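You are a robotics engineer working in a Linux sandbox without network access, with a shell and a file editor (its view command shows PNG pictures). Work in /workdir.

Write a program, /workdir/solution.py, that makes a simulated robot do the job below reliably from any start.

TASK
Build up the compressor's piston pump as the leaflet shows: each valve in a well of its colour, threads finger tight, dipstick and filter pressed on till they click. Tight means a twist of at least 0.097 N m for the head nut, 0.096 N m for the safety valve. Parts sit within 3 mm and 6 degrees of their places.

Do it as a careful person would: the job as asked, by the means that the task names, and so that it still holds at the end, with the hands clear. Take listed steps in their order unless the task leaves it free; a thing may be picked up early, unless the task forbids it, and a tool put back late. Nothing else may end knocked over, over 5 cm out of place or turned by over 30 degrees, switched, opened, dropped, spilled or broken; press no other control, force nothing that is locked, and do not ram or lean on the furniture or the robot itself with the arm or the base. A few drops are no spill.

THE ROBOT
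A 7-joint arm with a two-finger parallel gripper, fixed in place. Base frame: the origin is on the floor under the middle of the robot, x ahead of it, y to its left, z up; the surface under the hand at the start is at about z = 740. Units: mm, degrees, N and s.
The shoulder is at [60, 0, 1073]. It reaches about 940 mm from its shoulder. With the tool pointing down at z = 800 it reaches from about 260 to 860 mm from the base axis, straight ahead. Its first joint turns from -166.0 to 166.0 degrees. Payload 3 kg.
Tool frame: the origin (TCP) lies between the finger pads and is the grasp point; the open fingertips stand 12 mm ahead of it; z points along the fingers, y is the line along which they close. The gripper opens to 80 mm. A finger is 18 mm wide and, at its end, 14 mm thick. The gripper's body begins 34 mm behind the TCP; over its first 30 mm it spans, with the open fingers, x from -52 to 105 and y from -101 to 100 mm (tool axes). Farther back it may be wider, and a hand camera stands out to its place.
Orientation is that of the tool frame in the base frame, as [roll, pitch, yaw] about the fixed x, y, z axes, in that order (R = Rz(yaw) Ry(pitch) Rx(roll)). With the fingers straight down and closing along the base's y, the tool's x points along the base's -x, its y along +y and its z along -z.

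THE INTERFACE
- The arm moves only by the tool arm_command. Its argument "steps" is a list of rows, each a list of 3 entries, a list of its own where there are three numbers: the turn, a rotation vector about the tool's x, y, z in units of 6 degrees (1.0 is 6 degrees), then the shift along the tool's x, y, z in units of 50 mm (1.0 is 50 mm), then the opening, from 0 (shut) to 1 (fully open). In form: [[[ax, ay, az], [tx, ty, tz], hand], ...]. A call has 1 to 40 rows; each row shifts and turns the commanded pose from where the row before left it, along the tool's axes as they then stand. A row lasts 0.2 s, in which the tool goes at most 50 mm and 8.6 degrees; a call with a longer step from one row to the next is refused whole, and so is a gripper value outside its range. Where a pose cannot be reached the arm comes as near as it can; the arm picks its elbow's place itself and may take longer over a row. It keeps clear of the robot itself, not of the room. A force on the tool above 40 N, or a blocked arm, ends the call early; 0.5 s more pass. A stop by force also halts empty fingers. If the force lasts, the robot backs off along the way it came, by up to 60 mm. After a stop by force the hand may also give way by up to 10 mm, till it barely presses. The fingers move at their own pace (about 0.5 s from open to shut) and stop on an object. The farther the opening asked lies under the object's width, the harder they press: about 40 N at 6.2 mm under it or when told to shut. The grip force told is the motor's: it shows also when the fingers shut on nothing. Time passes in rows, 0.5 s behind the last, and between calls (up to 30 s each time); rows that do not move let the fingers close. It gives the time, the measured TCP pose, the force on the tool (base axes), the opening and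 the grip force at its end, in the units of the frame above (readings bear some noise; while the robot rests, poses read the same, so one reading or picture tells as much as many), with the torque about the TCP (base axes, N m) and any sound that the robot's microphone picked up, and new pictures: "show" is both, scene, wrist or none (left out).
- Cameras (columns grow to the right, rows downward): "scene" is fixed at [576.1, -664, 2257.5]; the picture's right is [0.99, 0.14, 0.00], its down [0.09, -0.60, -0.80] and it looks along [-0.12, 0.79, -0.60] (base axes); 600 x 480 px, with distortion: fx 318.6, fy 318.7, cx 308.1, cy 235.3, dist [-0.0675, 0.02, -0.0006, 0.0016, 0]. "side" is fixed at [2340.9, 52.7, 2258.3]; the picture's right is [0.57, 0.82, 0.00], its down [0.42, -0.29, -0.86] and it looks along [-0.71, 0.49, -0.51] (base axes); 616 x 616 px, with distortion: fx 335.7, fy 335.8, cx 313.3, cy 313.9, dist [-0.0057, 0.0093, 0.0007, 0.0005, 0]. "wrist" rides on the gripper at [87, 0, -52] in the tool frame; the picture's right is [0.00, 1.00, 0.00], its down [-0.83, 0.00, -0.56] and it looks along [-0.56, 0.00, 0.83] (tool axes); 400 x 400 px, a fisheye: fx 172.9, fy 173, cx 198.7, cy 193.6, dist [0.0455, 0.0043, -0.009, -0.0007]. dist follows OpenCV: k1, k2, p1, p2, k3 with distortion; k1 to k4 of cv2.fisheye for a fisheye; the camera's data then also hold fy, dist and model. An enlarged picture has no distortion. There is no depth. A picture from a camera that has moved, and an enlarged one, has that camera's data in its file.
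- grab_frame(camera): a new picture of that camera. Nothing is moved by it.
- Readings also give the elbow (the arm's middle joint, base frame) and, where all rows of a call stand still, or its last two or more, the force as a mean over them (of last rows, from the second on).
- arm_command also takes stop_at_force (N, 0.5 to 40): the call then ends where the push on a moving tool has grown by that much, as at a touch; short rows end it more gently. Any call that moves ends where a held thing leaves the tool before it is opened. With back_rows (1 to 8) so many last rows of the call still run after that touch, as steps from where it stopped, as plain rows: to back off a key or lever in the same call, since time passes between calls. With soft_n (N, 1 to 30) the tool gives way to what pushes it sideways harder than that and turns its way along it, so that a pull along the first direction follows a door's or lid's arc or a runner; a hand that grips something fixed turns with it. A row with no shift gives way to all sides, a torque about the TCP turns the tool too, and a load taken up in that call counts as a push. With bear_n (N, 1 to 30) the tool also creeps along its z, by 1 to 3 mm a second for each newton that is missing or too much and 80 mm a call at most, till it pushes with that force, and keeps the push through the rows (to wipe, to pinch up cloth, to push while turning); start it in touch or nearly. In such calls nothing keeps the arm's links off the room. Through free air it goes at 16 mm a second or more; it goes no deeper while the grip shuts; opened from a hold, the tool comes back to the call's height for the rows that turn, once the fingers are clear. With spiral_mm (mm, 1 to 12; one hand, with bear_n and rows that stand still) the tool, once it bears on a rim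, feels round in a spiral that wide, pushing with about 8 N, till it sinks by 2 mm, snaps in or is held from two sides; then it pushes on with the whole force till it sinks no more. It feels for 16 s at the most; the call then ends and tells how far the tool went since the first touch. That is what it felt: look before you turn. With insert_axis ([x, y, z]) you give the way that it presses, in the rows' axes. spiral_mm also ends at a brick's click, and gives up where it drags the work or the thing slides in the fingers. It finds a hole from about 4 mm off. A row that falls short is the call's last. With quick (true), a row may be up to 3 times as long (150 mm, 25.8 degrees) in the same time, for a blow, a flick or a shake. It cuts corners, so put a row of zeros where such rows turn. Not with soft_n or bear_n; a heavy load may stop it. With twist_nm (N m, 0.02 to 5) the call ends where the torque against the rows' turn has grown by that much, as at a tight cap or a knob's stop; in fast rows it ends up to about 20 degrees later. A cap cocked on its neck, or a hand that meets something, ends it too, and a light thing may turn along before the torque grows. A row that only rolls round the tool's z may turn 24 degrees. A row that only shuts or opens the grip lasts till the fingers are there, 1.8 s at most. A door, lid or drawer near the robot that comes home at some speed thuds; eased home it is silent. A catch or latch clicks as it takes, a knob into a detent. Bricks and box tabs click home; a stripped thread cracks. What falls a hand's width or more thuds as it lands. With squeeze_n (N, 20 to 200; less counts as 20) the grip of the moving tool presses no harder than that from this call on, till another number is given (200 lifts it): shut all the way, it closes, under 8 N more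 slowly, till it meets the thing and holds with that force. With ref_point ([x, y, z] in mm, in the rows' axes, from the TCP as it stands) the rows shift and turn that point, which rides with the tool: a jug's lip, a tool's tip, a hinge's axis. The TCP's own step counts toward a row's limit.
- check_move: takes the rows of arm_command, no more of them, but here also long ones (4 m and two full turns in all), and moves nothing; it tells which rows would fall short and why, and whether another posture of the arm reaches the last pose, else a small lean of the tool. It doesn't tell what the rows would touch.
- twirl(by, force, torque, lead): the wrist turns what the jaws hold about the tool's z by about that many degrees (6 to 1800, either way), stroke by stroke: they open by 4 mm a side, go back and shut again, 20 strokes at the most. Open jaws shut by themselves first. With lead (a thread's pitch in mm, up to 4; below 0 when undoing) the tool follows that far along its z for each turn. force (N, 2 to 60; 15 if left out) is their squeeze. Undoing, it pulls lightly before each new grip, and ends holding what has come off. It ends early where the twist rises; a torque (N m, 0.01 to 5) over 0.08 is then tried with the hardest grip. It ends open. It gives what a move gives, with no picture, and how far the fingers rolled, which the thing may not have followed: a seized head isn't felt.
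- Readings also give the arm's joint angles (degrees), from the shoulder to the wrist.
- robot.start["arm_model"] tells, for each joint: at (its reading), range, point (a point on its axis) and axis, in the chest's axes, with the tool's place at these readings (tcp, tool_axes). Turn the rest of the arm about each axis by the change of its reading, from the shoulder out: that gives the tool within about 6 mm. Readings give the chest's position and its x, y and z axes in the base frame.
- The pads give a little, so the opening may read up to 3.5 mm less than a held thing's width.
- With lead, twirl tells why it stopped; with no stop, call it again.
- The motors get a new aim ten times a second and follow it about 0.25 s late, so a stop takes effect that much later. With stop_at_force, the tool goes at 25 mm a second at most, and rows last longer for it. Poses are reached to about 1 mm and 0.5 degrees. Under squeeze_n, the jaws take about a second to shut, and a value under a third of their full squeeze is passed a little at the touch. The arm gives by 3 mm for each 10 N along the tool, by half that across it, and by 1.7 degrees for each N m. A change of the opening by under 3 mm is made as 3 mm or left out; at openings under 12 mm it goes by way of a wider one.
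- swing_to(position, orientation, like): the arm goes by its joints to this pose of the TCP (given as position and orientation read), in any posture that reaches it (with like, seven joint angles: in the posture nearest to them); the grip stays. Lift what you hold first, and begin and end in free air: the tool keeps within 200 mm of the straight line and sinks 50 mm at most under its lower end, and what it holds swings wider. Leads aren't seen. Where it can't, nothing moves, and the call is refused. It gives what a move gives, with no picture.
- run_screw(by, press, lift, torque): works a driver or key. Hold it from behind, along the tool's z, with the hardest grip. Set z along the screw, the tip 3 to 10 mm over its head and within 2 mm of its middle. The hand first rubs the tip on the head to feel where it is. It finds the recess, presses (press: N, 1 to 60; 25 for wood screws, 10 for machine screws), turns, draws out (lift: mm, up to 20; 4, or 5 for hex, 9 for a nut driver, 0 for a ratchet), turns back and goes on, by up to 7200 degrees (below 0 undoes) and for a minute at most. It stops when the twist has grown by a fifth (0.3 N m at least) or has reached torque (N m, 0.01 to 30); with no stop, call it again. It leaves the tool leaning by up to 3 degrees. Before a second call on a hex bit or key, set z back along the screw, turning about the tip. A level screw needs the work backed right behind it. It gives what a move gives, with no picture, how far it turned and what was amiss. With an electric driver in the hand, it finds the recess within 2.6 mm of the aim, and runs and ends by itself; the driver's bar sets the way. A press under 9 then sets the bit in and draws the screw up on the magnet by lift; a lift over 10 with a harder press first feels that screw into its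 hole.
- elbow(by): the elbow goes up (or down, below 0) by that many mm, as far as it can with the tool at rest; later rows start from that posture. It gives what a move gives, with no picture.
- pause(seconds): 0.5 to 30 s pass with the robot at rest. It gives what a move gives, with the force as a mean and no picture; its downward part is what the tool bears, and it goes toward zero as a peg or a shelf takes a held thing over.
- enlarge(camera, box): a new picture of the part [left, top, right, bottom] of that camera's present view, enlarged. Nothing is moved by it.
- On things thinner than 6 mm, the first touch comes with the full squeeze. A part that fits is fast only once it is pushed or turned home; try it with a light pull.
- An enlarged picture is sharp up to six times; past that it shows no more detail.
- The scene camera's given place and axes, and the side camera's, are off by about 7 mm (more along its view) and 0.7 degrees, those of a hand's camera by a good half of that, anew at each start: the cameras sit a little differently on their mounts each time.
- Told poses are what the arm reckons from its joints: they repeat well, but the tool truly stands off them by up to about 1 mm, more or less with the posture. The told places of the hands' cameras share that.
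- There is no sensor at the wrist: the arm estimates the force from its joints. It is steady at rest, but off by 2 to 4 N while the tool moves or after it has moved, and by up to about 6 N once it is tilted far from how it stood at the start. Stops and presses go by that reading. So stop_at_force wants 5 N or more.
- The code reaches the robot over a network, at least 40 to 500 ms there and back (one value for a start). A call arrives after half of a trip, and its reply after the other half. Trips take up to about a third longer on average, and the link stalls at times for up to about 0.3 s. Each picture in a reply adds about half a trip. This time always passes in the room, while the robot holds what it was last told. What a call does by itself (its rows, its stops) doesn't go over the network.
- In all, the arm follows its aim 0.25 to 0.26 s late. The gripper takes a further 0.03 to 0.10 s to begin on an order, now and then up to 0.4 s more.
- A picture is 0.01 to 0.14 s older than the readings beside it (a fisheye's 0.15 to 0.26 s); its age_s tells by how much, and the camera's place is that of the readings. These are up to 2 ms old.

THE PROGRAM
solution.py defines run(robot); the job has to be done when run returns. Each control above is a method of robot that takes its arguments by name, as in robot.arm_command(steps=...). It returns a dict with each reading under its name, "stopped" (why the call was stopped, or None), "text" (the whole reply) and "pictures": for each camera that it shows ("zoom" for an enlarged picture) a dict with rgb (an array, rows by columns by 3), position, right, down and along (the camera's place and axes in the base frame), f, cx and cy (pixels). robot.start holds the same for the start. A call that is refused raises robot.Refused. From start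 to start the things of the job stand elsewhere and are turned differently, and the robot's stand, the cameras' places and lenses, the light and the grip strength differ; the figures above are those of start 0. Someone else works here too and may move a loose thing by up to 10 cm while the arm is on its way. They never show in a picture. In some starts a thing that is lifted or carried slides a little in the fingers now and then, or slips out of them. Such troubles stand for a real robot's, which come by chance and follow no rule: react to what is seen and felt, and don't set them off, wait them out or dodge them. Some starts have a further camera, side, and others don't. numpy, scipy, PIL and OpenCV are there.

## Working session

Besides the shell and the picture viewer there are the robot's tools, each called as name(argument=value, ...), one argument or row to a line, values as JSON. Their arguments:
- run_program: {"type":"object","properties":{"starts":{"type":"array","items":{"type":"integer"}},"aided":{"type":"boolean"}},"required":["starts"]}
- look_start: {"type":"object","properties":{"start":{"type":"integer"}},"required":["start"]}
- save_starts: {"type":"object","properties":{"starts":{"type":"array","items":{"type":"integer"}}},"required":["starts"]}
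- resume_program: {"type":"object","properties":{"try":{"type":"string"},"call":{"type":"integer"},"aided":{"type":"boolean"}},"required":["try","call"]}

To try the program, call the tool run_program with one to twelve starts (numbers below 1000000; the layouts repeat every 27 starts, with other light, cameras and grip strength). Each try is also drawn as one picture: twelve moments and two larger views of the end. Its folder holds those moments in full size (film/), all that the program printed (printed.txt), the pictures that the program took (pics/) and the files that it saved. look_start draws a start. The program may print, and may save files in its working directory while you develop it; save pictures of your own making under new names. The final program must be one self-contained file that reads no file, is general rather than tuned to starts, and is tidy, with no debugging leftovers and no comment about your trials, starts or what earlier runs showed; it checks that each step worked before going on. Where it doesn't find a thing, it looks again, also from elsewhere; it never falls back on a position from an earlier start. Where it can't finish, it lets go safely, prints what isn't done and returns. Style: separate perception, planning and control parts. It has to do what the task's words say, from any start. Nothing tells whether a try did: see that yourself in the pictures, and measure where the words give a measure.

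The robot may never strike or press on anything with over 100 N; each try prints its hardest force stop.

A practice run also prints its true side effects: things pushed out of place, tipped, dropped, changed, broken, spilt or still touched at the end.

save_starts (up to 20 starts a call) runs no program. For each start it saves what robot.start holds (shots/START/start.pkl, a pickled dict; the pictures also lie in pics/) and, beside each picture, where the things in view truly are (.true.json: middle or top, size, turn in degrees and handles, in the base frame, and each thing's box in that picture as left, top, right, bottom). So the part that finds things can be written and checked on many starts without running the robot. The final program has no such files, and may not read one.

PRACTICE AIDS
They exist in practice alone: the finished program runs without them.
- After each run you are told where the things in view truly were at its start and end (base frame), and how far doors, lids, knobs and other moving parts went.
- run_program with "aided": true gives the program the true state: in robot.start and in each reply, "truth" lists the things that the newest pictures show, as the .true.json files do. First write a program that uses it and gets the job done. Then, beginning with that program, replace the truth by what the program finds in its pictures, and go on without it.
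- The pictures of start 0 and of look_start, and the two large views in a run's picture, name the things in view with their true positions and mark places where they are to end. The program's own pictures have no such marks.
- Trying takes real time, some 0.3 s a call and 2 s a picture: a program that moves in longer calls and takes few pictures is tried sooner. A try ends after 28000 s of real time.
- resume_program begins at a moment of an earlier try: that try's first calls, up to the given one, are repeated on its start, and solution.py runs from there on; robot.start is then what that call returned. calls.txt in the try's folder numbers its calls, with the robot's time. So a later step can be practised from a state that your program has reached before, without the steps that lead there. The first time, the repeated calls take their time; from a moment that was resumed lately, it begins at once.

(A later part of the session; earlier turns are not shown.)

```bash
cd /workdir; cat src/e_planning.py
```

```text
# ======================================================================================
# Planning
# ======================================================================================

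ALOFT = 1035.0  # the tool travels at this height, over everything on the bench,
ALOFT_RADIUS = 700.0  # and no farther than this from the shoulder
SCREW_LIFT = 2.2  # a screwed part is turned this much higher up than it is taken
SEATED = 2.0  # a part that is no farther over its seat than this sits in it
EASY_TWIST = 45.0  # the middle of the wrist's range, as a twist against the arm's bearing


def radius_of(point):
    return np.hypot(*(point - SHOULDER)[:2])


def polar_pose(angle, radius, height, twist=0.0, lean=0.0):
    """A tool pose as seen from the shoulder. A lean above zero points the fingers outward."""
    position = SHOULDER * (1, 1, 0) + radius * heading(angle) + height * Z
    return Pose(position, turn(angle * Z) @ turn(-lean * Y) @ fingers_down(twist))


def twist_of(tool):
    """How far the hand is turned about its fingers, against the arm's bearing."""
    upright = turn(swing(tool.R[:, 2], -Z)) @ tool.R
    return wrap(bearing(-upright[:, 0]) - bearing(tool.p - SHOULDER) - EASY_TWIST) + EASY_TWIST


def poses_between(start, goal, spacing=15.0, degrees=8.0):
    """Poses on the straight way to a goal, with the hand turning the way that the wrist can."""
    ends = np.array([np.r_[tool.p, swing(-Z, tool.R[:, 2]), bearing(tool.p - SHOULDER) + twist_of(tool)]
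                     for tool in (start, goal)])
    change = ends[1] - ends[0]
    count = max(np.hypot(*change[:2]) / spacing, np.linalg.norm(change[3:]) / degrees)
    return [Pose(row[:3], turn(row[3:6]) @ fingers_down(row[6]))
            for row in np.linspace(*ends, int(count) + 2)]


class Kinematics:
    """The arm's chain of joints, and its postures with the elbow up."""

    MARGIN = 6.0
    LEAST_BEND = 32.0  # an elbow that is straighter than this follows badly

    def __init__(self, start):
        model = start["arm_model"]
        chest = Pose(start["chest position"], np.array(start["chest axes"]).T)
        self.zero, self.range = np.array(model["at"]), np.array(model["range"], float)
        self.range += (self.MARGIN, -self.MARGIN)
        self.range[3, 0] = self.LEAST_BEND
        self.points, self.axes = chest @ model["point"], np.array(model["axis"]) @ chest.R.T
        self.tool = chest @ Pose(model["tcp"], np.array(model["tool_axes"]).T)

    def chain(self, angles):
        """The joints' points and axes, and the tool's pose, at these angles."""
        moved, points, axes = Pose(), [], []
        for point, axis, change in zip(self.points, self.axes, np.radians(angles - self.zero)):
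            points.append(moved @ point)
            axes.append(moved.R @ axis)
            rotation = cv2.Rodrigues(axis * change)[0]
            moved = moved @ Pose(point - rotation @ point, rotation)
        return np.array(points), np.array(axes), moved @ self.tool

    def posture(self, tool):
        """The joint angles for a tool pose, or None where it is out of easy reach."""
        angles = np.array([bearing(tool.p - SHOULDER), 20, 0, 100, 0, 60, -twist_of(tool)])
        free = [0, 1, 3, 4, 5, 6]
        for _ in range(25):
            points, axes, reached = self.chain(angles)
            miss = np.r_[(tool.p - reached.p) / 300, cv2.Rodrigues(tool.R @ reached.R.T)[0][:, 0]]
            if np.abs(miss).max() < 1e-3:
                within = (angles >= self.range[:, 0]) & (angles <= self.range[:, 1])
                return angles if within.all() else None
            slopes = np.c_[np.cross(axes, reached.p - points) / 300, axes][free]
            step = np.degrees(np.linalg.solve(slopes @ slopes.T + 1e-4 * np.eye(6), slopes @ miss))
            angles[free] += step / max(1.0, np.abs(step).max() / 20)
        return None

    def wrist_skin(self, angles):
        """Points all over the wrist and the forearm."""
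        points, axes, _ = self.chain(angles)
        along = axes[4] * np.sign(axes[4] @ (points[3] - points[5]))
        return Pose(points[5], np.c_[along, np.cross(axes[5], along), axes[5]]) @ WRIST_SKIN

    def is_smooth(self, way):
        """Whether the arm can follow these poses without its wrist flipping over."""
        postures = [angles for angles in map(self.posture, way) if angles is not None]
        return np.all(np.abs(np.diff(postures, axis=0)) < 20)

    def ascent(self, tool, start=None):
        """The way from a pose up to where the arm may swing, and the posture there, or None.

        Where the posture at the start is given, the wrist does not flip over on that way.
        """
        straight = (tool.shifted(max(0.0, z - tool.p[2]) * Z) for z in (970, 930, 890))
        clear = next((pose for pose in straight if self.posture(pose) is not None), None)
        inward = -heading(bearing(tool.p - SHOULDER))
        for shift in (0, 40, -40, 80, -80, -120, 130, -170) if clear else ():
            shift += max(0.0, radius_of(tool.p) - ALOFT_RADIUS)
            above = tool.shifted(shift * inward + max(0.0, ALOFT - tool.p[2]) * Z)
            angles = self.posture(above)
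            if angles is not None and (start is None or np.abs(angles - start).max() < 80):
                return clear, above, angles
        return None


@dataclass(eq=False)
class Grasp:
    """The tool's pose in a part's frame, the part's width there, and what speaks against it."""
    pose: Pose
    width: float
    cost: float
    floor: float  # the fingertips stay this far over the part's lowest point
    roll: float  # the hand comes in tipped sideways by this much
    skew: float  # the part turns by this much as the jaws shut on it,
    rake: float  # and one finger draws it this far to the middle

    @property
    def opening(self):
        return self.width + 11 + 2 * abs(self.rake)

    def settled(self, part):
        """The pose that a part takes as the jaws shut."""
        return part.pose @ Pose.level((0, 0, 0), self.skew) @ Pose(self.rake * Y)

    def at(self, part):
        """The tool's pose on a part."""
        tool, reach = self.settled(part) @ self.pose @ Pose(axes=turn(self.roll * X)), self.opening / 2 + 14
        tips = tool @ dots((-9, 9), (-reach, reach), FINGERTIP)
        return tool.shifted(max(0.0, part.bottom + self.floor - tips[:, 2].min()) * Z)

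    def hold(self, part):
        """The part's pose in the tool's frame once the jaws have shut."""
        lift = (self.settled(part) @ self.pose).inverse() @ self.at(part).p
        return (self.pose @ Pose(lift * (1, 0, 1))).inverse()


def grasps(height, width, leans=(0,), shifts=(0,), rolls=(0,), skews=(0,), rakes=(0,), floors=(1.5,),
           azimuths=(0,), cost=0):
    """All grasps with these leans, shifts, rolls, skews and rakes, each either way."""
    signed = [sorted({sign * value for value in values for sign in (1, -1)})
              for values in (leans, shifts, rolls, skews, rakes)]
    found = []
    for lean, shift, roll, skew, rake, floor, azimuth in itertools.product(*signed, floors, azimuths):
        pose = Pose((shift, 0, height), fingers_down(azimuth) @ turn(lean * Y))
        oddness = (8 * abs(shift) / width + abs(roll) / 8 + abs(skew) / 8 + 2 * abs(rake) ** 0.5
                   + 2 * floors.index(floor))
        found.append(Grasp(pose, width, cost + oddness, floor, roll, skew, rake))
    return found


def slab_grasps(height, *args, **options):
    return grasps(height, 56, *args, azimuths=(0, 180), **options)


def by_its_ends(length, tilt=90):
    """The grasps of a part that lies at this tilt in which the jaws shut along its axis."""
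    return [Grasp(Pose(length / 2 * Z, fingers_down(0) @ turn(side * Y) @ turn(spin * Z) @ turn(lean * Y)),
                  length, cost=0, floor=1.5, roll=0, skew=0, rake=0)
            for side, spin, lean in itertools.product((tilt, -tilt), (90, -90), range(-30, 31, 15))]


def at_arms_length(height, width, shift):
    """The grasps with the very fingertips, leaning and tipped, for a part that is hard to reach."""
    return [grasp for grasp in grasps(height, width, range(24, 46, 3), (shift,), (0, 8, 15), cost=4)
            if grasp.pose.p[0] * grasp.pose.R[0, 2] < 0]


def side_on(choices):
    """The grasps in which the hand camera does not look along the part's axis."""
    return [grasp for grasp in choices if abs(unit(grasp.pose @ CAMERA[0].pose.p - grasp.pose.p)[2]) < 0.88]


@dataclass(eq=False)
class Step:
    """One part and how it is fitted. Heights count from its seat."""
    kind: Kind
    seat: tuple  # in the pump's frame
    entry: float  # the height at which the part may first touch
    rest: float  # the height to which it is lowered
    fitting: list  # the grasps with which it can be fitted
    spare: list  # the grasps with which it can be moved to a better place, or set upright
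    squeeze: float = 40.0
    gap: float = 5.0  # how far each finger opens when it lets go
    sinks: float = 2.0  # if it catches no higher than this over its rest, it slides home when let go
    finish: str = "lay"  # or "press" or "screw"
    turns: int = 0  # the length of its thread
    twist: float = 0.0  # what counts as tight, in N m

    @property
    def spin(self):
        """How far the part may be turned in its seat before it looks the same again."""
        return {360: 1, 60: 30, ROUND: 0}[self.kind.period]

    def height_in(self, seat, pose):
        """How high a part with this pose is over its seat, or infinity if it is aside or askew."""
        off = seat.inverse() @ pose
        is_turned = self.kind.period == 360 and abs(off.yaw) > 4
        return np.inf if np.hypot(*off.p[:2]) > 2.2 or off.tilt > 4.5 or is_turned else abs(off.p[2])


def leaflet_steps():
    """The leaflet's steps in their order."""
    slight, steep, any_lean = range(0, 50, 5), range(36, 145, 9), range(0, 181, 6)
    gasket = [*slab_grasps(7, (0, 10, 20, 30), (0, 10, 20), (0, 4), floors=(-6,)),
              *slab_grasps(0, (33,), (0, 8), (0, 5, 10, 15), floors=(0,), cost=4),
              *slab_grasps(0, (0, 20), (0, 8), floors=(0,), cost=16)]
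    astray = gasket + slab_grasps(7, slight, (0, 25, 50), floors=(-6, 0), cost=16)
    dipstick = [*grasps(20, 14, steep), *grasps(2, 20, steep, floors=(2, 7.5), cost=2),
                *grasps(-23, 3.7, steep, floors=(3,), cost=5)]
    valve = [*grasps(8, 19, any_lean, (0, 3), floors=(1.5, 7.5, 9)),
             *grasps(8, 19, any_lean, (0, 3), rakes=(14, 24)), *by_its_ends(15, 101)]
    nut = [*grasps(6, 13, any_lean, (0, 3), skews=(0, 15, 30)),
           *grasps(6, 13, range(0, 25, 3), (0, 3), skews=(0, 15, 30), rakes=(15, 27)), *by_its_ends(10)]
    by_its_bosses = grasps(37.5, 63, range(60, 121, 6), (2.5,), azimuths=(90, 270), cost=3)
    head = [*slab_grasps(25, range(0, 181, 8), (0, 15, 30), (0, 5, 10)),
            *[grasp for grasp in by_its_bosses if grasp.pose.p[0] > 0]]
    return [
        Step(COPPER_KIND, (0, 0, 0), STUD_TOP, 8, gasket, astray, squeeze=20),
        Step(DIPSTICK_KIND, OIL_HOLE, 36, 1.5, side_on(grasps(22, 14, (50, 57, 64, 85, 90, 95))),
             side_on(dipstick), squeeze=200, finish="press"),
        Step(PLATE_KIND, (0, 0, 1.5), STUD_TOP - 1.5, 0, slab_grasps(14, (0, 12)),
             slab_grasps(8, any_lean, (0, 20, 38, 52), (0, 4), rakes=(0, 6), floors=(1.5, 4))),
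        *[Step(VALVE_KINDS["blue" if y > 0 else "red"], (x, y, 5.5), 6, 0, grasps(19.5, 17), valve,
               gap=2, sinks=6.5)
          for x, y in WELLS],
        Step(MINT_KIND, (0, 0, 11.5), STUD_TOP - 11.5, 8, gasket, astray, squeeze=20),
        Step(HEAD_KIND, (0, 0, 13), STUD_TOP - 13, 0, slab_grasps(25) + slab_grasps(27, (12,)),
             head, squeeze=200),
        *[Step(NUT_KIND, (x, y, 39), STUD_TOP - 39, 8.2, grasps(13.5, 13), nut, gap=2.75,
               finish="screw", turns=6, twist=0.097)
          for x, y in STUDS],
        Step(SAFETY_KIND, (BOSS, 0, 44), 8.2, 3.6,
             [*grasps(24, 17, range(0, 36, 7), rolls=(0, 7), skews=(0, 15), floors=(12,)),
              *grasps(21, 17, range(45, 91, 9), skews=(30,), cost=2)],
             grasps(17, 17, steep, skews=(30,)) + grasps(31, 13, any_lean, skews=(0, 30), cost=3),
             gap=3, finish="screw", turns=3, twist=0.096),
        Step(BASE_KIND, (SPIGOT, 0, 55), 12.2, 1.5, grasps(23.5, 19), grasps(6, 49, any_lean),
             squeeze=200, finish="press"),
        Step(ELEMENT_KIND, (SPIGOT, 0, 60.3), 12.7, 0, grasps(22, 36),
             grasps(13, 36, any_lean, floors=(1.5, 8)) + by_its_ends(22) + at_arms_length(19, 36, 8), squeeze=20),
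        Step(COVER_KIND, (SPIGOT, 0, 60.3), 22, 1.5, grasps(20, 50),
             grasps(15, 50, any_lean, floors=(1.5, 8)), squeeze=200, finish="press")]


@dataclass
class Plan:
    """A part is taken as if it had the pose source, for its seat at the pose target or to be put down."""
    grasp: Grasp
    source: Pose
    target: Pose = None


@dataclass
class Nudge:
    """The shut fingers go from the pose tool by a shift, beside a part or bearing on it."""
    tool: Pose
    shift: np.ndarray
    bears: bool


def slide(part, point, shift):
    """The stages by which a part slides and turns on the level as one of its points is moved."""
    inertia, stages = np.sum(np.ptp(part.corners(), axis=0)[:2] ** 2) / 12, [part]
    for share in (0, 0.25, 0.5, 0.75):
        pivot = point + share * shift
        lever = (pivot - stages[-1].middle) * (1, 1, 0)
        yaw = np.degrees(np.cross(lever, shift / 4)[2] / (inertia + lever @ lever))
        stages.append(Body(part.shape, Pose.level(pivot + shift / 4, yaw) @ stages[-1].pose.shifted(-pivot)))
    return stages[1:]


def alike(pose, period):
    """The poses in which a thing with this period is the same as in this one."""
    return [pose @ Pose.level((0, 0, 0), yaw) for yaw in np.arange(0, 360, period or 15)]


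def best_of(rated):
    """Of pairs of a rating (or None) and a choice, the one that is rated best, or two Nones."""
    return max((pair for pair in rated if pair[0] is not None), key=lambda pair: pair[0],
               default=(None, None))


def release(kind, hold, opening):
    """How best to let go of a part so held, on the bench: a cost, the hand's lean and the part's drop.

    A part that has fallen over is turned as far upright as the hand can lean, and tips the rest.
    """
    leans = np.arange(-90, 91, 1.5)
    ups = (fingers_down(0) @ turn(np.outer(leans, Y)))[:, 2]
    skin = hand_skin(opening)[::3]
    lowest = (skin @ ups.T - np.where(skin[:, 2:] > -7, 0.5, 5)).min(0)
    drops = np.maximum((hold @ kind.shape.skin(3) @ ups.T).min(0) - lowest, 0)
    tilts = np.degrees(np.arccos(np.clip(ups @ hold.R[:, 2], -1, 1)))
    rests = np.array([look.resting.tilt for look in kind.looks])
    goal = rests.max() if kind.lies else 0
    results = goal if kind.lies else rests[np.abs(tilts[:, None] + 15 - rests).argmin(1)]
    costs = np.abs(results - goal) / 3 + np.abs(tilts - results) / 6 + drops / 2 + np.abs(leans) / 20
< truncated lines 300-353 >
...) if is_lying else self.scene.pump.pose.R[:, 1]
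            pose, period = pose @ Pose.level((0, 0, 0), bearing(side @ pose.R) - 90), 180 * is_lying
        guises = [Body(part.shape, guise) for guise in alike(pose, period)]
        verticals, found = np.array([guise.pose.R[2] for guise in guises]), []
        for grasp in choices:
            ups = verticals @ turn(grasp.skew * Z) @ grasp.pose.R @ turn(grasp.roll * X)
            slant = 0.06 if grasp.floor == 0 else 0.15 if grasp.skew else 0.4
            suits = (ups[:, 2] < -0.4) & (np.abs(ups[:, 1]) < slant)
            if suits.any():
                lean = np.degrees(np.arccos(min(1.0, -ups[suits, 2].mean())))
                roll = np.degrees(np.arcsin(np.abs(ups[suits, 1]).mean()))
                found.append((grasp.cost + lean / 4 + roll / 2, grasp, list(itertools.compress(guises, suits))))
        return found

    def taking(self, part, grasp, guises):
        """The rating of the best of these turns of a part for a grasp, and that one."""
        def rate(guise):
            tool = grasp.at(guise)
            shutting = (tool @ hand_skin(width) for width in np.arange(grasp.opening - 20, grasp.width, -20))
            if (part.room(tool @ hand_skin(grasp.opening), 2) < 0.5
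                    or any(self.scene.room(points, 1, part) < 0 for points in shutting)):
                return None
            return self.rate_for_work(tool, grasp.opening, part)
        return best_of((rate(guise), guise) for guise in guises)

    def stroke(self, step, seat):
        """Where the hand begins its strokes on a screwed part, and how far it can roll in each."""
        grasp = step.fitting[0]
        tools = [seat @ Pose(grasp.pose.p + SCREW_LIFT * Z, fingers_down(-angle))
                 for angle in range(0, 360, 10)]
        ratings = np.array([self.rate(tool, grasp.width + 2 * step.gap, least=0.2) or 0 for tool in tools])
        return best_of((rating + span / 30 if rating > 0 else None, (tool, span))
                       for first, tool in enumerate(tools) for span in (60, 120, 180, 240)
                       for rating in [np.roll(ratings, -first)[:span // 10 + 1].min()])[1]

    def seating(self, step, seat, part, width, hold):
        """The rating of the best of the poses that a part so held may have in its seat, and that one."""
        poses = alike(seat, 360 if step.kind.period == 360 else 6 if step.gap < 3 else 15)
        if step.finish == "screw" and hold.R[2, 2] < -0.999:
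            stroke = self.stroke(step, seat)
            poses = [Pose(seat.p, turn((stroke[0] @ hold).yaw * Z))] if stroke else poses
        tool = Pose(step.rest * Z) @ hold.inverse()
        return best_of((self.rate_for_work(pose @ tool, width + 2 * step.gap, part, 0.2), pose) for pose in poses)

    def fitting(self, part, step, seat):
        """The best plan to take a part from where it is straight to its seat, or None."""
        best, plan = -np.inf, None
        for cost, grasp, guises in sorted(self.ways(part, step.fitting), key=lambda way: way[0]):
            taken, guise = self.taking(part, grasp, guises) if best < self.BEST - cost else (None, None)
            if taken is not None and best < taken - cost:
                seated, target = self.seating(step, seat, part, grasp.width, grasp.hold(guise))
                if seated is not None and best < min(taken, seated + 6) - cost:
                    best, plan = min(taken, seated + 6) - cost, Plan(grasp, guise.pose, target)
        return plan

    def moving(self, part, step):
        """The best plan to take a part so that it can be put down in a better way, or None."""
        ways = [(cost + release(part.kind, grasp.hold(guises[0]), grasp.opening)[0], grasp, guises)
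                for cost, grasp, guises in self.ways(part, step.spare)]
        best, plan = -np.inf, None
        for cost, grasp, guises in sorted(ways, key=lambda way: way[0]):
            taken, guise = self.taking(part, grasp, guises) if best < self.BEST - cost else (None, None)
            if taken is not None and best < taken - cost:
                best, plan = taken - cost, Plan(grasp, guise.pose)
        return plan

    def placing(self, part, hold, opening, step, seat):
        """A pose on bare bench for a part so held, if possible one from which it can be fitted."""
        _, lean, drop = release(part.kind, hold, opening)
        spots = np.array([polar_pose(angle, radius, self.scene.level).p
                          for angle in range(-60, 121, 3) for radius in range(470, 701, 25)])
        room = Relief(self.scene, part).room(spots) - 0.6 * part.shape.radius
        merits = (np.minimum(room, 60) + np.minimum(self.scene.pump.distance(spots + 60 * Z), 130) / 3
                  - apart(spots, part.middle) / 20 - 1000 * (room < 10))
        fallback = None
        for _ in range(16):
            spot = spots[np.argmax(merits)]
            merits[apart(spots, spot) < 45] -= 300
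            rated = []
            for azimuth, lift in itertools.product(range(0, 360, 30), (0, 15) if drop > 10 else (0,)):
                body = Body(part.shape, Pose(axes=fingers_down(azimuth) @ turn(lean * Y)) @ hold)
                body.pose = body.pose.shifted(spot + (drop + lift) * Z - (*body.middle[:2], body.bottom))
                if self.scene.room(body.pose @ body.shape.skin(8), 10, part) >= 10:
                    rating = self.rate(body.pose @ hold.inverse(), opening, part, 6)
                    rated += [(rating - lift / 5, body)] if rating else []
            for _, body in sorted(rated, key=lambda pair: -pair[0])[:2]:
                fallback = fallback or body.pose
                if not rests_so(part.kind, body.pose, self.scene.level) or self.fitting(
                        Thing(part.shape, body.pose, part.kind), step, seat):
                    return body.pose
        return fallback

    def escapes(self, part):
        """Points of a part, each with a shift that would take the part to a better place; the best first.

        Parts that are much smaller may be shoved aside.
        """
        scene, skin, found = copy.copy(self.scene), part.shape.skin(8), []
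        scene.loose = [other for other in scene.loose if other.shape.radius > part.shape.radius / 4]
        relief, least = Relief(scene, part), min(scene.room(part.pose @ skin, 1, part), 0) - 2
        sizes = part.shape.high - part.shape.low
        along = part.pose.R[:, np.argmax(sizes)] * sizes.max() * (1, 1, 0)
        shares = (0, 0.35, -0.35) if np.linalg.norm(along) > 40 else (0,)
        for share, angle, length in itertools.product(shares, range(0, 360, 20), (20, 40, 75, 130)):
            point, shift = part.middle + share * along, length * heading(scene.pump.pose.yaw + angle)
            *passed, end = slide(part, point, shift)
            points = end.pose @ skin
            rooms = [scene.room(body.pose @ skin, 30, part) for body in (*passed, end)]
            if min(rooms) > least and relief.room(end.middle[None])[0] > 0:
                far = max(0, apart(points, SHOULDER).min() - 620) + max(0, 450 - radius_of(end.middle))
                merit = rooms[-1] / 2 + scene.room(points + 90 * Z, 110, part) / 2 - far / 3 - 10 * abs(share)
                found.append((merit, point, shift))
        return sorted(found, key=lambda escape: -escape[0])

    def nudging(self, part):
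        """The best way for the shut fingers to move a part that they cannot take, or None.

        They push it from the side where they can, or else bear on its top and draw it along.
        """
        best, nudge, skin, top = -np.inf, None, hand_skin(2)[::3], part.corners()[:, 2].max()
        turns = [(abs(lean) / 5 + abs(roll) / 3, fingers_down(azimuth) @ turn(lean * Y) @ turn(roll * X))
                 for azimuth in self.scene.pump.pose.yaw + np.arange(0, 360, 30)
                 for lean, roll in [*itertools.product((0, -8, -15, -23, -30, -37, -45, 20), [0]),
                                    *itertools.product((0, -12, -24), (20, -20))]]
        styles = [(cost + more, axes, floor, aside)
                  for more, floor, aside in ((0, 1.5, 0), (3, 8.5, 0), (6, 1.5, 7), (15, None, 0))
                  if top > part.bottom + 3 + (floor or -3) for cost, axes in turns]
        for merit, point, shift in self.escapes(part)[:60]:
            for cost, axes, floor, aside in sorted(styles, key=lambda style: style[0]):
                cost += abs(wrap(bearing(axes[:, 1]) - bearing(shift), 90)) / 8 * bool(floor)
                if best >= merit - cost + self.BEST:
                    continue
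                tool = Pose(point + aside * unit(axes[:, 0]), axes) @ Pose(-FINGERTIP * Z)
                tool = tool.shifted((part.bottom + (floor or 0) - (tool @ skin)[:, 2].min()) * Z)
                while part.room(tool @ skin, 4) < (4 if floor else 0.5):
                    tool = tool.shifted(-4 * unit(shift) if floor else 2 * Z)
                rating = self.rate_for_work(tool, 2, part)
                if rating is not None and best < merit - cost + rating and all(
                        self.rate(tool.shifted(share * shift), 2, part) for share in (1, 0.6, 0.3)):
                    best, nudge = merit - cost + rating, Nudge(tool, shift, bears=not floor)
        return nudge

    def awkward(self, steps):
        """The parts, each with its step, that could not go straight to their seats in their turn."""
        scene = copy.copy(self.scene)
        scene.loose, scene.fitted = list(scene.loose), list(scene.fitted)
        ahead, found = Planner(self.kinematics, scene), []
        for step in steps:
            seat = scene.pump.pose @ Pose(step.seat)
            parts = scene.of_kind(step.kind)
            part = next((part for part in parts if ahead.fitting(part, step, seat)), None)
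            if parts and part is None:
                part = parts[0]
                found.append((part, step))
            scene.loose = [other for other in scene.loose if other is not part]
            scene.fitted.append(Thing(step.kind.shape, seat, step.kind))
        return found

    def carrying(self, start, goal, part, hold, width):
        """A way for the hand and what it holds, or None.

        It keeps low up to some point, and from there on high enough for the rest. Of such ways it
        is the one on which a part that slips out would come to the least harm.
        """
        skin = np.vstack([hand_skin(width), hold @ part.shape.skin(4)])
        outline = hold @ part.shape.skin(np.inf)
        tight, wide = Relief(self.scene, part), Relief(self.scene, part, 10)

        def harm(way):
            points = np.array([tool @ outline for tool in way])
            risks = np.clip(1 - tight.room(points.reshape(-1, 3)) / 70, 0, 1).reshape(len(way), -1).mean(1)
            middles = points.mean(1)
            lengths = np.linalg.norm(np.diff(middles, axis=0), axis=1)
            return lengths @ ((middles[:, 2] - self.scene.level) * (1 + 4 * risks))[1:]

        def climb(tool, height):
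            heights = np.linspace(tool.p[2], height, 2 + int(abs(height - tool.p[2]) / 20))
            return [Pose((*tool.p[:2], z), tool.R) for z in heights[1:-1]]

        def by_way_of(stop, heights_of):
            low, high = poses_between(start, stop), poses_between(stop, goal)
            heights = heights_of(low + high)
            if None in heights:
                return None
            heights = minimum_filter1d(maximum_filter1d(heights, 7), 5)
            rest = np.maximum.accumulate(heights[len(low):][::-1])[::-1]
            low = [Pose((*tool.p[:2], z), tool.R) for tool, z in zip(low, heights)]
            high = [Pose((*tool.p[:2], z), tool.R) for tool, z in zip(high, rest)]
            return [start, *climb(start, heights[0]), *low, *climb(low[-1], rest[0]), *high]

        def roughly(route):
            return [tool.p[2] + wide.depth(tool @ outline) + self.HEADROOM for tool in route]

        def exactly(route):
            return [self.lowest(tool, skin, wide if k else tight) for k, tool in enumerate(route)]

        spots = goal.p + dots(range(-315, 316, 45), range(-315, 316, 45), 0)
        spots = spots[tight.room(spots + goal.R @ outline.mean(0)) > 35]
        stops = [Pose(spot, goal.R) for spot in (goal.p, start.p, *spots)]
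        stops.sort(key=lambda stop: harm(by_way_of(stop, roughly)))
        ways = filter(None, (by_way_of(stop, exactly) for stop in stops[:8] + [goal]))
        return next(filter(self.kinematics.is_smooth, sorted(ways, key=harm)), None)

    def lowest(self, tool, skin, relief):
        """The least height at which the tool and the wrist are clear and in reach here, or None."""
        tool = tool.shifted((relief.depth(tool @ skin) + self.HEADROOM) * Z)
        for _ in range(6):
            angles = self.kinematics.posture(tool)
            lift = 25 if angles is None else relief.depth(self.kinematics.wrist_skin(angles)) + self.HEADROOM
            if lift < 1:
                return tool.p[2]
            tool = tool.shifted(lift * Z)
        return None

    def viewpoint(self, target, mount, twist=0.0):
        """A pose, high up, from which the hand camera looks down on a point of the bench."""
        rated = []
        for azimuth in bearing(target - SHOULDER) + np.arange(-90, 181, 45):
            for lean in (34, 24, 12, 0, -12):
                axes = fingers_down(azimuth) @ turn(lean * Y)
                along, offset = axes @ mount.R[:, 2], axes @ mount.p
                distance = max(390, (ALOFT + offset[2] - target[2]) / -along[2])
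                tool = Pose(target - distance * along - offset, axes)
                if radius_of(tool.p) <= ALOFT_RADIUS:
                    rated.append((lean - abs(wrap(twist_of(tool) - twist)) / 12, tool))
        rated.sort(key=lambda pair: -pair[0])
        return next((tool for _, tool in rated if self.rate(tool, FULL_OPENING, least=10)), None)

    def closeups(self, thing):
        """Up to two poses from which the hand camera sees a thing well, each from another side."""
        points = thing.middle + (thing.corners() - thing.middle) * (1, 1, 0) + 4 * Z
        rated = []
        angle, radius = bearing(thing.middle - SHOULDER), radius_of(thing.middle)
        for twist, height, lean in itertools.product(range(0, 360, 30), (80, 130, 190), (0, 22, -15)):
            tool = polar_pose(angle, radius, thing.middle[2], twist, lean) @ Pose(-height * Z)
            rating = self.rate(tool, FULL_OPENING, least=10)
            if rating:
                hidden = self.scene.covers(points, tool @ CAMERA[0].pose.p, thing)
                rated.append((rating - 30 * hidden.mean() - height / 30 - abs(lean) / 3, tool))
        first = best_of(rated)[1]
        second = best_of((rating + min(tool.angle_to(first), 90) / 5, tool)
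                         for rating, tool in rated if tool.angle_to(first) > 45)[1]
        return [tool for tool in (first, second) if tool]
```

```bash
cd /workdir; cat src/f_control.py src/h_hand.py
```

```text
# ======================================================================================
# Control
# ======================================================================================

ROLL = 23.0  # the most that the hand rolls about its fingers in one row
FELL_SHORT = "it fell short"


class Trouble(Exception):
    """A step did not go as planned."""


class Lost(Trouble):
    """A part is not where it was thought to be."""


class Missing(Lost):
    """The hand came for a part in vain."""


class Unfinished(Exception):
    """The job cannot be taken any further."""


class OutOfReach(Trouble):
    """The arm cannot get to a pose."""


def rows_through(start, poses, opening, step=40.0, degrees=8.0):
    """The rows of arm_command that take the tool straight from one pose to the next."""
    rows = []
    for goal in poses:
        rotation = turn_vector(start.R.T @ goal.R)
        count = max(1, int(np.ceil(max(np.linalg.norm(goal.p - start.p) / step,
                                       np.linalg.norm(rotation) / degrees))))
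        for k in range(count):
            shift = (start.R @ turn(rotation * k / count)).T @ (goal.p - start.p) / count
            rows.append([(rotation / count / 6).tolist(), (shift / 50).tolist(),
                         float(opening / FULL_OPENING)])
        start = goal
    return rows


class Arm:
    """Moves the tool and the fingers, and keeps the latest readings."""

    def __init__(self, robot):
        self.robot, self.kinematics = robot, Kinematics(robot.start)
        self.sounds = ""
        self.read(robot.start)
        self.aim = self.pose
        self.opening_aim = FULL_OPENING

    def read(self, reply):
        self.reply = reply
        axes = Rotation.from_euler("xyz", reply["orientation"], degrees=True).as_matrix()
        self.pose = Pose(reply["position"], axes)
        self.opening = reply["opening"]
        self.force = np.array(reply["ft_force"])
        self.sounds += str(reply.get("heard") or "")

    def call(self, control, **arguments):
        """Runs a control that moves the arm. Returns why it was stopped, or None."""
        try:
            self.read(control(**arguments))
        except self.robot.Refused as refusal:
            self.aim = self.pose
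            raise OutOfReach(f"a move was refused: {refusal}") from None
        stopped = self.reply["stopped"] or (FELL_SHORT if "out of reach" in self.reply["text"] else None)
        if stopped:
            self.aim = self.pose
            if "left the tool" in stopped:
                raise Lost("it slipped out of the fingers")
        return stopped

    def send(self, rows, **options):
        for first in range(0, len(rows), 40):
            stopped = self.call(self.robot.arm_command, steps=rows[first:first + 40], show="none", **options)
            if stopped:
                return stopped
        return None

    def follow(self, poses, step=40.0, degrees=8.0, rest=0, **options):
        """Goes through these poses. Returns why it was stopped, or None."""
        start, self.aim = self.aim, poses[-1]
        poses = [*poses] + [poses[-1]] * rest
        return self.send(rows_through(start, poses, self.opening_aim, step, degrees), **options)

    def move(self, *poses, **options):
        """Goes through these poses in free air."""
        stopped = self.follow(poses, rest=2, **options)
        miss, twist = np.linalg.norm(self.pose.p - self.aim.p), self.pose.angle_to(self.aim)
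        if miss > 2.5 or twist > 1.5:
            self.aim = self.pose
        if stopped or miss > 12 or twist > 5:
            raise Trouble(f"the arm did not get through: {stopped or FELL_SHORT}")

    def can_follow(self, poses):
        """Whether the robot finds all of these poses in reach, one after the other."""
        poses = poses[::-(1 + len(poses) // 40)][::-1]
        rows = rows_through(self.aim, poses, self.opening_aim, np.inf, np.inf)
        return "fall short" not in self.robot.check_move(steps=rows)["text"]

    def ascent(self, tool):
        return self.kinematics.ascent(tool, self.kinematics.posture(tool)) or self.kinematics.ascent(tool)

    def rise(self):
        """Goes up to where the arm may swing."""
        if self.pose.p[2] < ALOFT - 20:
            way = self.ascent(self.aim) or [self.aim.shifted((ALOFT - self.aim.p[2]) * Z)]
            self.follow(way[:2], rest=2)
            self.aim = self.pose
        if self.pose.p[2] < ALOFT - 70:
            raise Trouble("the arm did not get up")

    def swing_to(self, goal, angles):
        axes = goal.R @ turn((0.01, 0.01, 0))  # roll and yaw are not defined at a pitch of just 90
        orientation = Rotation.from_matrix(axes).as_euler("xyz", degrees=True)
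        stopped = self.call(self.robot.swing_to, position=goal.p.tolist(),
                            orientation=orientation.tolist(), like=angles.tolist())
        self.aim = self.pose
        if stopped:
            raise Trouble(f"the arm did not get through: {stopped}")

    def travel(self, goal):
        """Goes up, across and down again, and arrives with the elbow up."""
        way = self.ascent(goal)
        if way is None:
            raise OutOfReach("a pose is out of reach")
        clear, above, angles = way
        self.rise()
        try:
            self.swing_to(above, angles)
        except OutOfReach:
            for angle in np.linspace(bearing(self.pose.p - SHOULDER), angles[0], 4):
                via = polar_pose(angle, 520, ALOFT + 50, EASY_TWIST)
                self.swing_to(via, self.kinematics.posture(via))
            self.swing_to(above, angles)
        if np.linalg.norm(goal.p - above.p) > 1:
            self.move(clear, goal)

    def lag(self, pose):
        """What has to be added to an aim for the tool to be there, if it now has this pose."""
        return np.r_[self.aim.p - pose.p, turn_vector(self.aim.R @ pose.R.T)]

    def set_opening(self, width, squeeze=200):
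        self.opening_aim = min(width, FULL_OPENING)
        self.follow([self.aim], rest=2, squeeze_n=squeeze)

    def stroke(self, end, angle, opening):
        """Shuts the fingers, rolls by an angle to a pose, opens them and rolls back."""
        start, self.aim, self.opening_aim = self.aim, Pose(end.p, self.aim.R), opening
        halfway = end @ Pose.level((0, 0, 0), -angle / 2)
        rows = rows_through(start, [start, halfway, end, end], 0, degrees=ROLL)
        rows += rows_through(end, [end, halfway, self.aim, self.aim], opening, degrees=ROLL)
        stopped = self.send(rows)
        if stopped:
            raise Trouble(f"a stroke did not get through: {stopped}")

    @property
    def has_heard_a_click(self):
        return "snap" in self.sounds or "click" in self.sounds

    def holds(self, width):
        return self.opening_aim == 0 and abs(self.opening - width + 0.5) < 4


def offset(pose, lag):
    return Pose(pose.p + lag[:3], turn(lag[3:]) @ pose.R)


class Eye:
    """Takes pictures with the hand camera."""

    def __init__(self, robot, arm):
        self.robot, self.arm = robot, arm
        self.lens = robot.start["pictures"]["wrist"]
        self.told_mounts = [arm.pose.inverse() @ self.told_pose(self.lens)]
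        self.mount = self.told_mounts[0]

    @staticmethod
    def told_pose(data):
        axes = np.array([data["right"], data["down"], data["along"]]).T
        return Pose(data["position"], Rotation.from_matrix(axes).as_matrix())

    def look(self, points, margin=6.0):
        """An enlarged picture of these points, with a margin in pixels of the plain picture."""
        rays = (self.arm.pose @ self.mount).inverse() @ np.atleast_2d(points)
        angle = np.arctan2(np.linalg.norm(rays[:, :2], axis=1), rays[:, 2])
        angle = angle * (1 + sum(k * angle ** (2 * n + 2) for n, k in enumerate(self.lens["dist"])))
        centre = np.array([self.lens["cx"], self.lens["cy"]])
        pixels = np.clip(self.lens["f"] * angle[:, None] * unit(rays[:, :2]), -140, 140) + centre
        half = np.clip(np.ptp(pixels, axis=0).max() / 2 + margin, 28, 110)
        middle = np.clip((pixels.min(0) + pixels.max(0)) / 2, centre - 150 + half, centre + 150 - half)
        return self.zoom(np.r_[middle - half, middle + half])

    def zoom(self, box):
        data = self.robot.enlarge(camera="wrist", box=[float(b) for b in box])["pictures"]["zoom"]
        told = self.told_pose(data)
        if len(self.told_mounts) < 12:
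            self.told_mounts.append(self.arm.pose.inverse() @ told)
        axes = Rotation.from_matrix([mount.R for mount in self.told_mounts]).mean().as_matrix()
        told_mount = Pose(np.mean([mount.p for mount in self.told_mounts], axis=0), axes)
        opening = self.arm.opening if self.arm.opening < FULL_OPENING - 1 else FULL_OPENING - 0.1
        return Picture(data, told @ told_mount.inverse(), self.mount, opening)


class Hand:
    """Takes parts, and lays, presses or screws them into their seats."""

    TRIES = [(0, 0), (0, 0), (0.7, 0), (-0.7, 0), (0, 0.7), (0, -0.7)]
    PITCH = 1.25
    HARDEST_PUSH = 32.0
    FINGER_TIGHT = 45.0  # the squeeze with which threads are turned

    def __init__(self, arm, eye, scene, planner):
        self.arm, self.eye, self.scene, self.planner = arm, eye, scene, planner
        self.part = self.grasp = self.held = None
        self.goal = None  # the pose that the hand has last gone for

    def take(self, part, plan, squeeze):
        """Looks at a part from close by, grips it and lifts it."""
        arm, grasp = self.arm, plan.grasp
        part.pose, self.grasp = plan.source, grasp
        self.goal = grasp.at(part)
        arm.rise()
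        arm.opening_aim = min(grasp.opening, FULL_OPENING)
        arm.travel(self.goal.shifted(48 * Z))
        picture = self.eye.look(part.corners(), 12)
        pose, agreement = part.measure([picture], 4, 6, self.scene.bodies(part))
        if agreement < 0.42:
            raise Missing("it is not where it was")
        part.pose = pose
        tool = grasp.at(part)
        if part.check_ends([picture]) or self.planner.rate(tool, grasp.opening, part, least=0.3) is None:
            raise Trouble("it has to be taken another way")
        self.reach_for(offset(tool, 0.7 * arm.lag(picture.tool)))
        arm.set_opening(0, squeeze)
        self.part, self.held = part, grasp.hold(part)
        if not arm.holds(grasp.width):
            raise Missing("the fingers did not get it")
        self.scene.replace(UNSEEN)
        arm.move(arm.aim.shifted(12 * Z), step=6)
        self.look_at_held(1.0)

    def reach_for(self, aim):
        """Brings the open fingers down round a part, and notes what they meet on the way."""
        arm = self.arm
        is_thin = self.grasp.floor == 0  # the fingertips then feel their way to what it lies on
        if arm.follow([aim.shifted(35 * Z), aim.shifted(3 * is_thin * Z)], step=4, rest=2, stop_at_force=10):
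            if arm.pose.p[2] > aim.p[2] + 2.5:
                tips = arm.pose @ dots([0], np.array([-1, 1]) * (arm.opening / 2 + 7), FINGERTIP)
                self.scene.fixtures += [Body(UNSEEN, Pose(tip)) for tip in tips]
                raise Lost("something is in the way of the fingers")
        elif is_thin:
            arm.follow([aim.shifted(-5 * Z)], step=0.5, rest=1, stop_at_force=6)
            arm.follow([arm.aim.shifted(-1.2 * Z)], rest=1)

    def carry(self, target):
        """Takes the held part, at a moderate pace, to somewhere over a pose."""
        goal = target @ self.held.inverse()
        way = self.planner.carrying(self.arm.aim, goal, self.part, self.held, self.grasp.width)
        if way and self.arm.can_follow(way[1:]):
            self.arm.move(*way[1:], step=20, degrees=8.5)
        else:
            self.arm.travel(goal.shifted(45 * Z))

    def look_at_held(self, reach):
        """Measures how the part sits between the fingers. Returns the tool's pose."""
        part, others = self.part, self.scene.bodies(self.part)
        if not self.arm.holds(self.grasp.width):
            raise Lost("it slipped out of the fingers")
        picture = self.eye.look(Body(part.shape, self.arm.pose @ self.held).corners(), 8)
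        turns = (0, 30) if part.kind.period == 60 else (0,)
        guesses = [Body(part.shape, picture.tool @ self.held @ Pose.level((0, 0, 0), spin)) for spin in turns]
        for reach in (reach, 2.5, 5):
            spread = np.array([min(3 * reach, 10), 0.5, min(5 * reach, 14), 1, 5 * reach, 1])
            pose, agreement = max((locate(guess, [picture], spread, others, picture.tool) for guess in guesses),
                                  key=lambda fit: fit[1])
            if agreement > 0.5:
                self.held = picture.tool.inverse() @ pose
                return picture.tool
        raise Trouble("it cannot be made out between the fingers")

    def look_at_host(self):
        """How far the pump's top layer shows to be off its known place, with the arm as it stands."""
        host = [self.scene.pump, *[part for part in self.scene.fitted if part.kind.period == 360]][-1]
        top = self.scene.pump.pose @ dots((-66, 66), (-28, 28), host.pose.p[2] - self.scene.pump.pose.p[2] + 20)
        picture = self.eye.look(top, 4)
        others = [*self.scene.bodies(self.part), Body(self.part.shape, picture.tool @ self.held)]
        others.remove(host)
        pose, agreement = refine(host, [picture], (1, 1, 1, 0, 0, 0.5), others)
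        tag('host', off=pose.p - host.pose.p, agreement=agreement)
        return (pose.p - host.pose.p) * (1, 1, 0) * (agreement > 0.6 and apart(pose.p, host.pose.p) < 2.5)

    def line_up(self, target, entry):
        """Brings the held part just over its entry. Returns the aim that takes it to the target."""
        lags = []
        for height, reach in ((10, 1.0), (4, 0.4)):
            aim = offset(target @ self.held.inverse(), np.mean(lags or [np.zeros(6)], axis=0))
            self.arm.follow([aim.shifted((entry + height) * Z)], step=5, rest=2, stop_at_force=12)
            lags.append(self.arm.lag(self.look_at_held(reach)))
        return offset(target @ self.held.inverse(), np.mean(lags, axis=0))

    def height_over(self, target):
        return (self.arm.pose @ self.held).p[2] - target.p[2]

    def insert(self, step, target):
        """Lowers the held part into its seat, and tries again a little aside where it catches."""
        arm, entry, rest = self.arm, step.entry, step.rest
        self.goal = target.shifted(rest * Z) @ self.held.inverse()
        self.carry(target.shifted((entry + 10) * Z))
        if entry < 15:
            target = target.shifted(self.look_at_host())
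        for x, y in self.TRIES:
            aim = self.line_up(target.shifted((x, y, 0)), entry)
            if not self.planner.rate(target.shifted(rest * Z) @ self.held.inverse(), self.grasp.width, self.part, -1.5):
                raise Trouble("it has slid too far in the fingers")
            arm.sounds = ""
            if not arm.follow([aim.shifted(max(rest, entry - 4) * Z)], step=1, rest=1, stop_at_force=8):
                arm.follow([aim.shifted(rest * Z)], step=2.5 if entry > 20 else 1, rest=2,
                           stop_at_force=14 if step.finish == "press" else 8)
            self.look_at_held(0.6)
            if self.height_over(target) < rest + step.sinks and apart((arm.pose @ self.held).p, target.p) < 2.5:
                return
            arm.move(arm.aim.shifted((entry + 30 - self.height_over(target)) * Z), step=8)
        raise Trouble("it does not go into its seat")

    def open(self, width, squeeze=200):
        self.part = None
        self.arm.set_opening(width, squeeze)

    def let_go(self, gap):
        self.open(self.grasp.width + 2 * gap)
        self.arm.move(self.arm.aim.shifted(55 * Z), step=12)

    def set_down(self, target):
        """Brings the held part to a pose on the bench, or just over it, and lets go."""
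        tool = target @ self.held.inverse()
        self.carry(target)
        self.arm.follow([tool.shifted(6 * Z)], step=5, rest=1, stop_at_force=10)
        self.arm.follow([tool], step=2, rest=2, stop_at_force=8)
        self.part.pose = target
        self.let_go(5.5)

    def set_down_here(self):
        """Lowers the held part till it touches whatever is under it, and lets go."""
        height = Body(self.part.shape, self.arm.pose @ self.held).bottom - self.scene.level
        self.arm.follow([self.arm.pose.shifted(-height * Z)], step=5, rest=1, stop_at_force=8)
        self.let_go(5.5)

    def nudge(self, nudge):
        """Moves a part along with the fingers together."""
        arm, self.goal = self.arm, nudge.tool
        arm.rise()
        self.open(2)
        arm.travel(nudge.tool.shifted(25 * Z))
        arm.follow([nudge.tool.shifted(-8 * nudge.bears * Z)], step=1.5, rest=1, stop_at_force=6)
        if nudge.bears:
            arm.follow([arm.aim.shifted(-3.5 * Z)], step=1, rest=1)
        arm.follow([arm.aim.shifted(nudge.shift)], step=3, rest=1, stop_at_force=25 if nudge.bears else 14)
        self.scene.replace(UNSEEN)
        arm.move(arm.aim.shifted(3 * Z - 3 * unit(nudge.shift)), arm.aim.shifted(30 * Z), step=10)

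    def press(self, target):
        """Pushes the held part down ever harder till it clicks."""
        arm, start = self.arm, self.arm.aim
        for depth in np.arange(1.5, 26, 1.5):
            if arm.has_heard_a_click or arm.force[2] > self.HARDEST_PUSH:
                break
            if arm.follow([start.shifted(-depth * Z)]):
                break
        arm.follow([Pose(np.r_[start.p[:2], arm.pose.p[2]], start.R)], step=5, rest=2)
        tag('press', clicked=arm.has_heard_a_click, depth=depth)
        if not arm.has_heard_a_click:
            self.look_at_held(1.0)
            if self.height_over(target) > 0.8:
                raise Trouble("it does not click home")

    def screw(self, step, target, height):
        """Turns a part down its thread from this height, stroke by stroke, and then tightens it."""
        arm, wide = self.arm, step.fitting[0].width + 2 * step.gap
        first, span = self.planner.stroke(step, target) or (None, 0)
        if first is None:
            raise OutOfReach("there is no room to turn it")
        is_poised = self.part is not None and arm.aim.angle_to(first) < 6
        lag = arm.lag(arm.pose) * (1, 1, 0, 1, 1, 0) * is_poised

        def at(angle, turned):
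            lift = max(0.0, height - SCREW_LIFT - self.PITCH * turned / 360)
            return offset(first.nudged([0, 0, -lift, 0, 0, angle]), lag)

        if is_poised:
            pivot = Pose(target.p)
            arm.follow([pivot @ Pose.level(-0.4 * k * Z, -20 * k) @ pivot.inverse() @ arm.aim
                        for k in (1, 2, 3)], rest=1)
            self.open(wide, self.FINGER_TIGHT)
            arm.move(at(0, 0), degrees=ROLL)
        else:
            if self.part:
                self.let_go(step.gap)
            arm.rise()
            self.open(wide, self.FINGER_TIGHT)
            arm.travel(at(0, 0).shifted(25 * Z))
            arm.follow([at(0, 0)], step=4, rest=2, stop_at_force=10)
        for turned in range(span, int(360 * step.turns * height / step.rest) + 1, span):
            arm.stroke(at(span, turned), span, wide)
        twists = [0.0]
        while min(twists[-2:]) < step.twist and len(twists) < 20:
            twists.append(self.tighten([at(angle, np.inf) for angle in range(0, 61, 15)], step))
            tag('tight', twist=twists[-1])
        arm.move(arm.aim.shifted(55 * Z), step=12)
        if min(twists[-2:]) < step.twist:
            raise Trouble("it does not get tight")

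    def tighten(self, poses, step):
        """Rolls the shut fingers through these poses. Returns the twist that the hexagon bore, in N m.

        A hexagon that stays behind forces the jaws apart, and its corners then have a known lever.
        """
        arm, width, widths, grips = self.arm, step.fitting[0].width, [], []
        arm.opening_aim = 0
        for pose in poses:
            arm.follow([pose], degrees=ROLL, rest=2)
            widths.append(arm.opening)
            grips.append(arm.reply["finger_force"])
        arm.set_opening(width + 2 * step.gap, self.FINGER_TIGHT)
        arm.move(poses[0], degrees=ROLL)
        lever = 0.7 * width / np.sqrt(3)
        return lever * min(grips[1:]) / 1000 if np.ptp(widths[1:]) > 0.06 * width else 0.0
```

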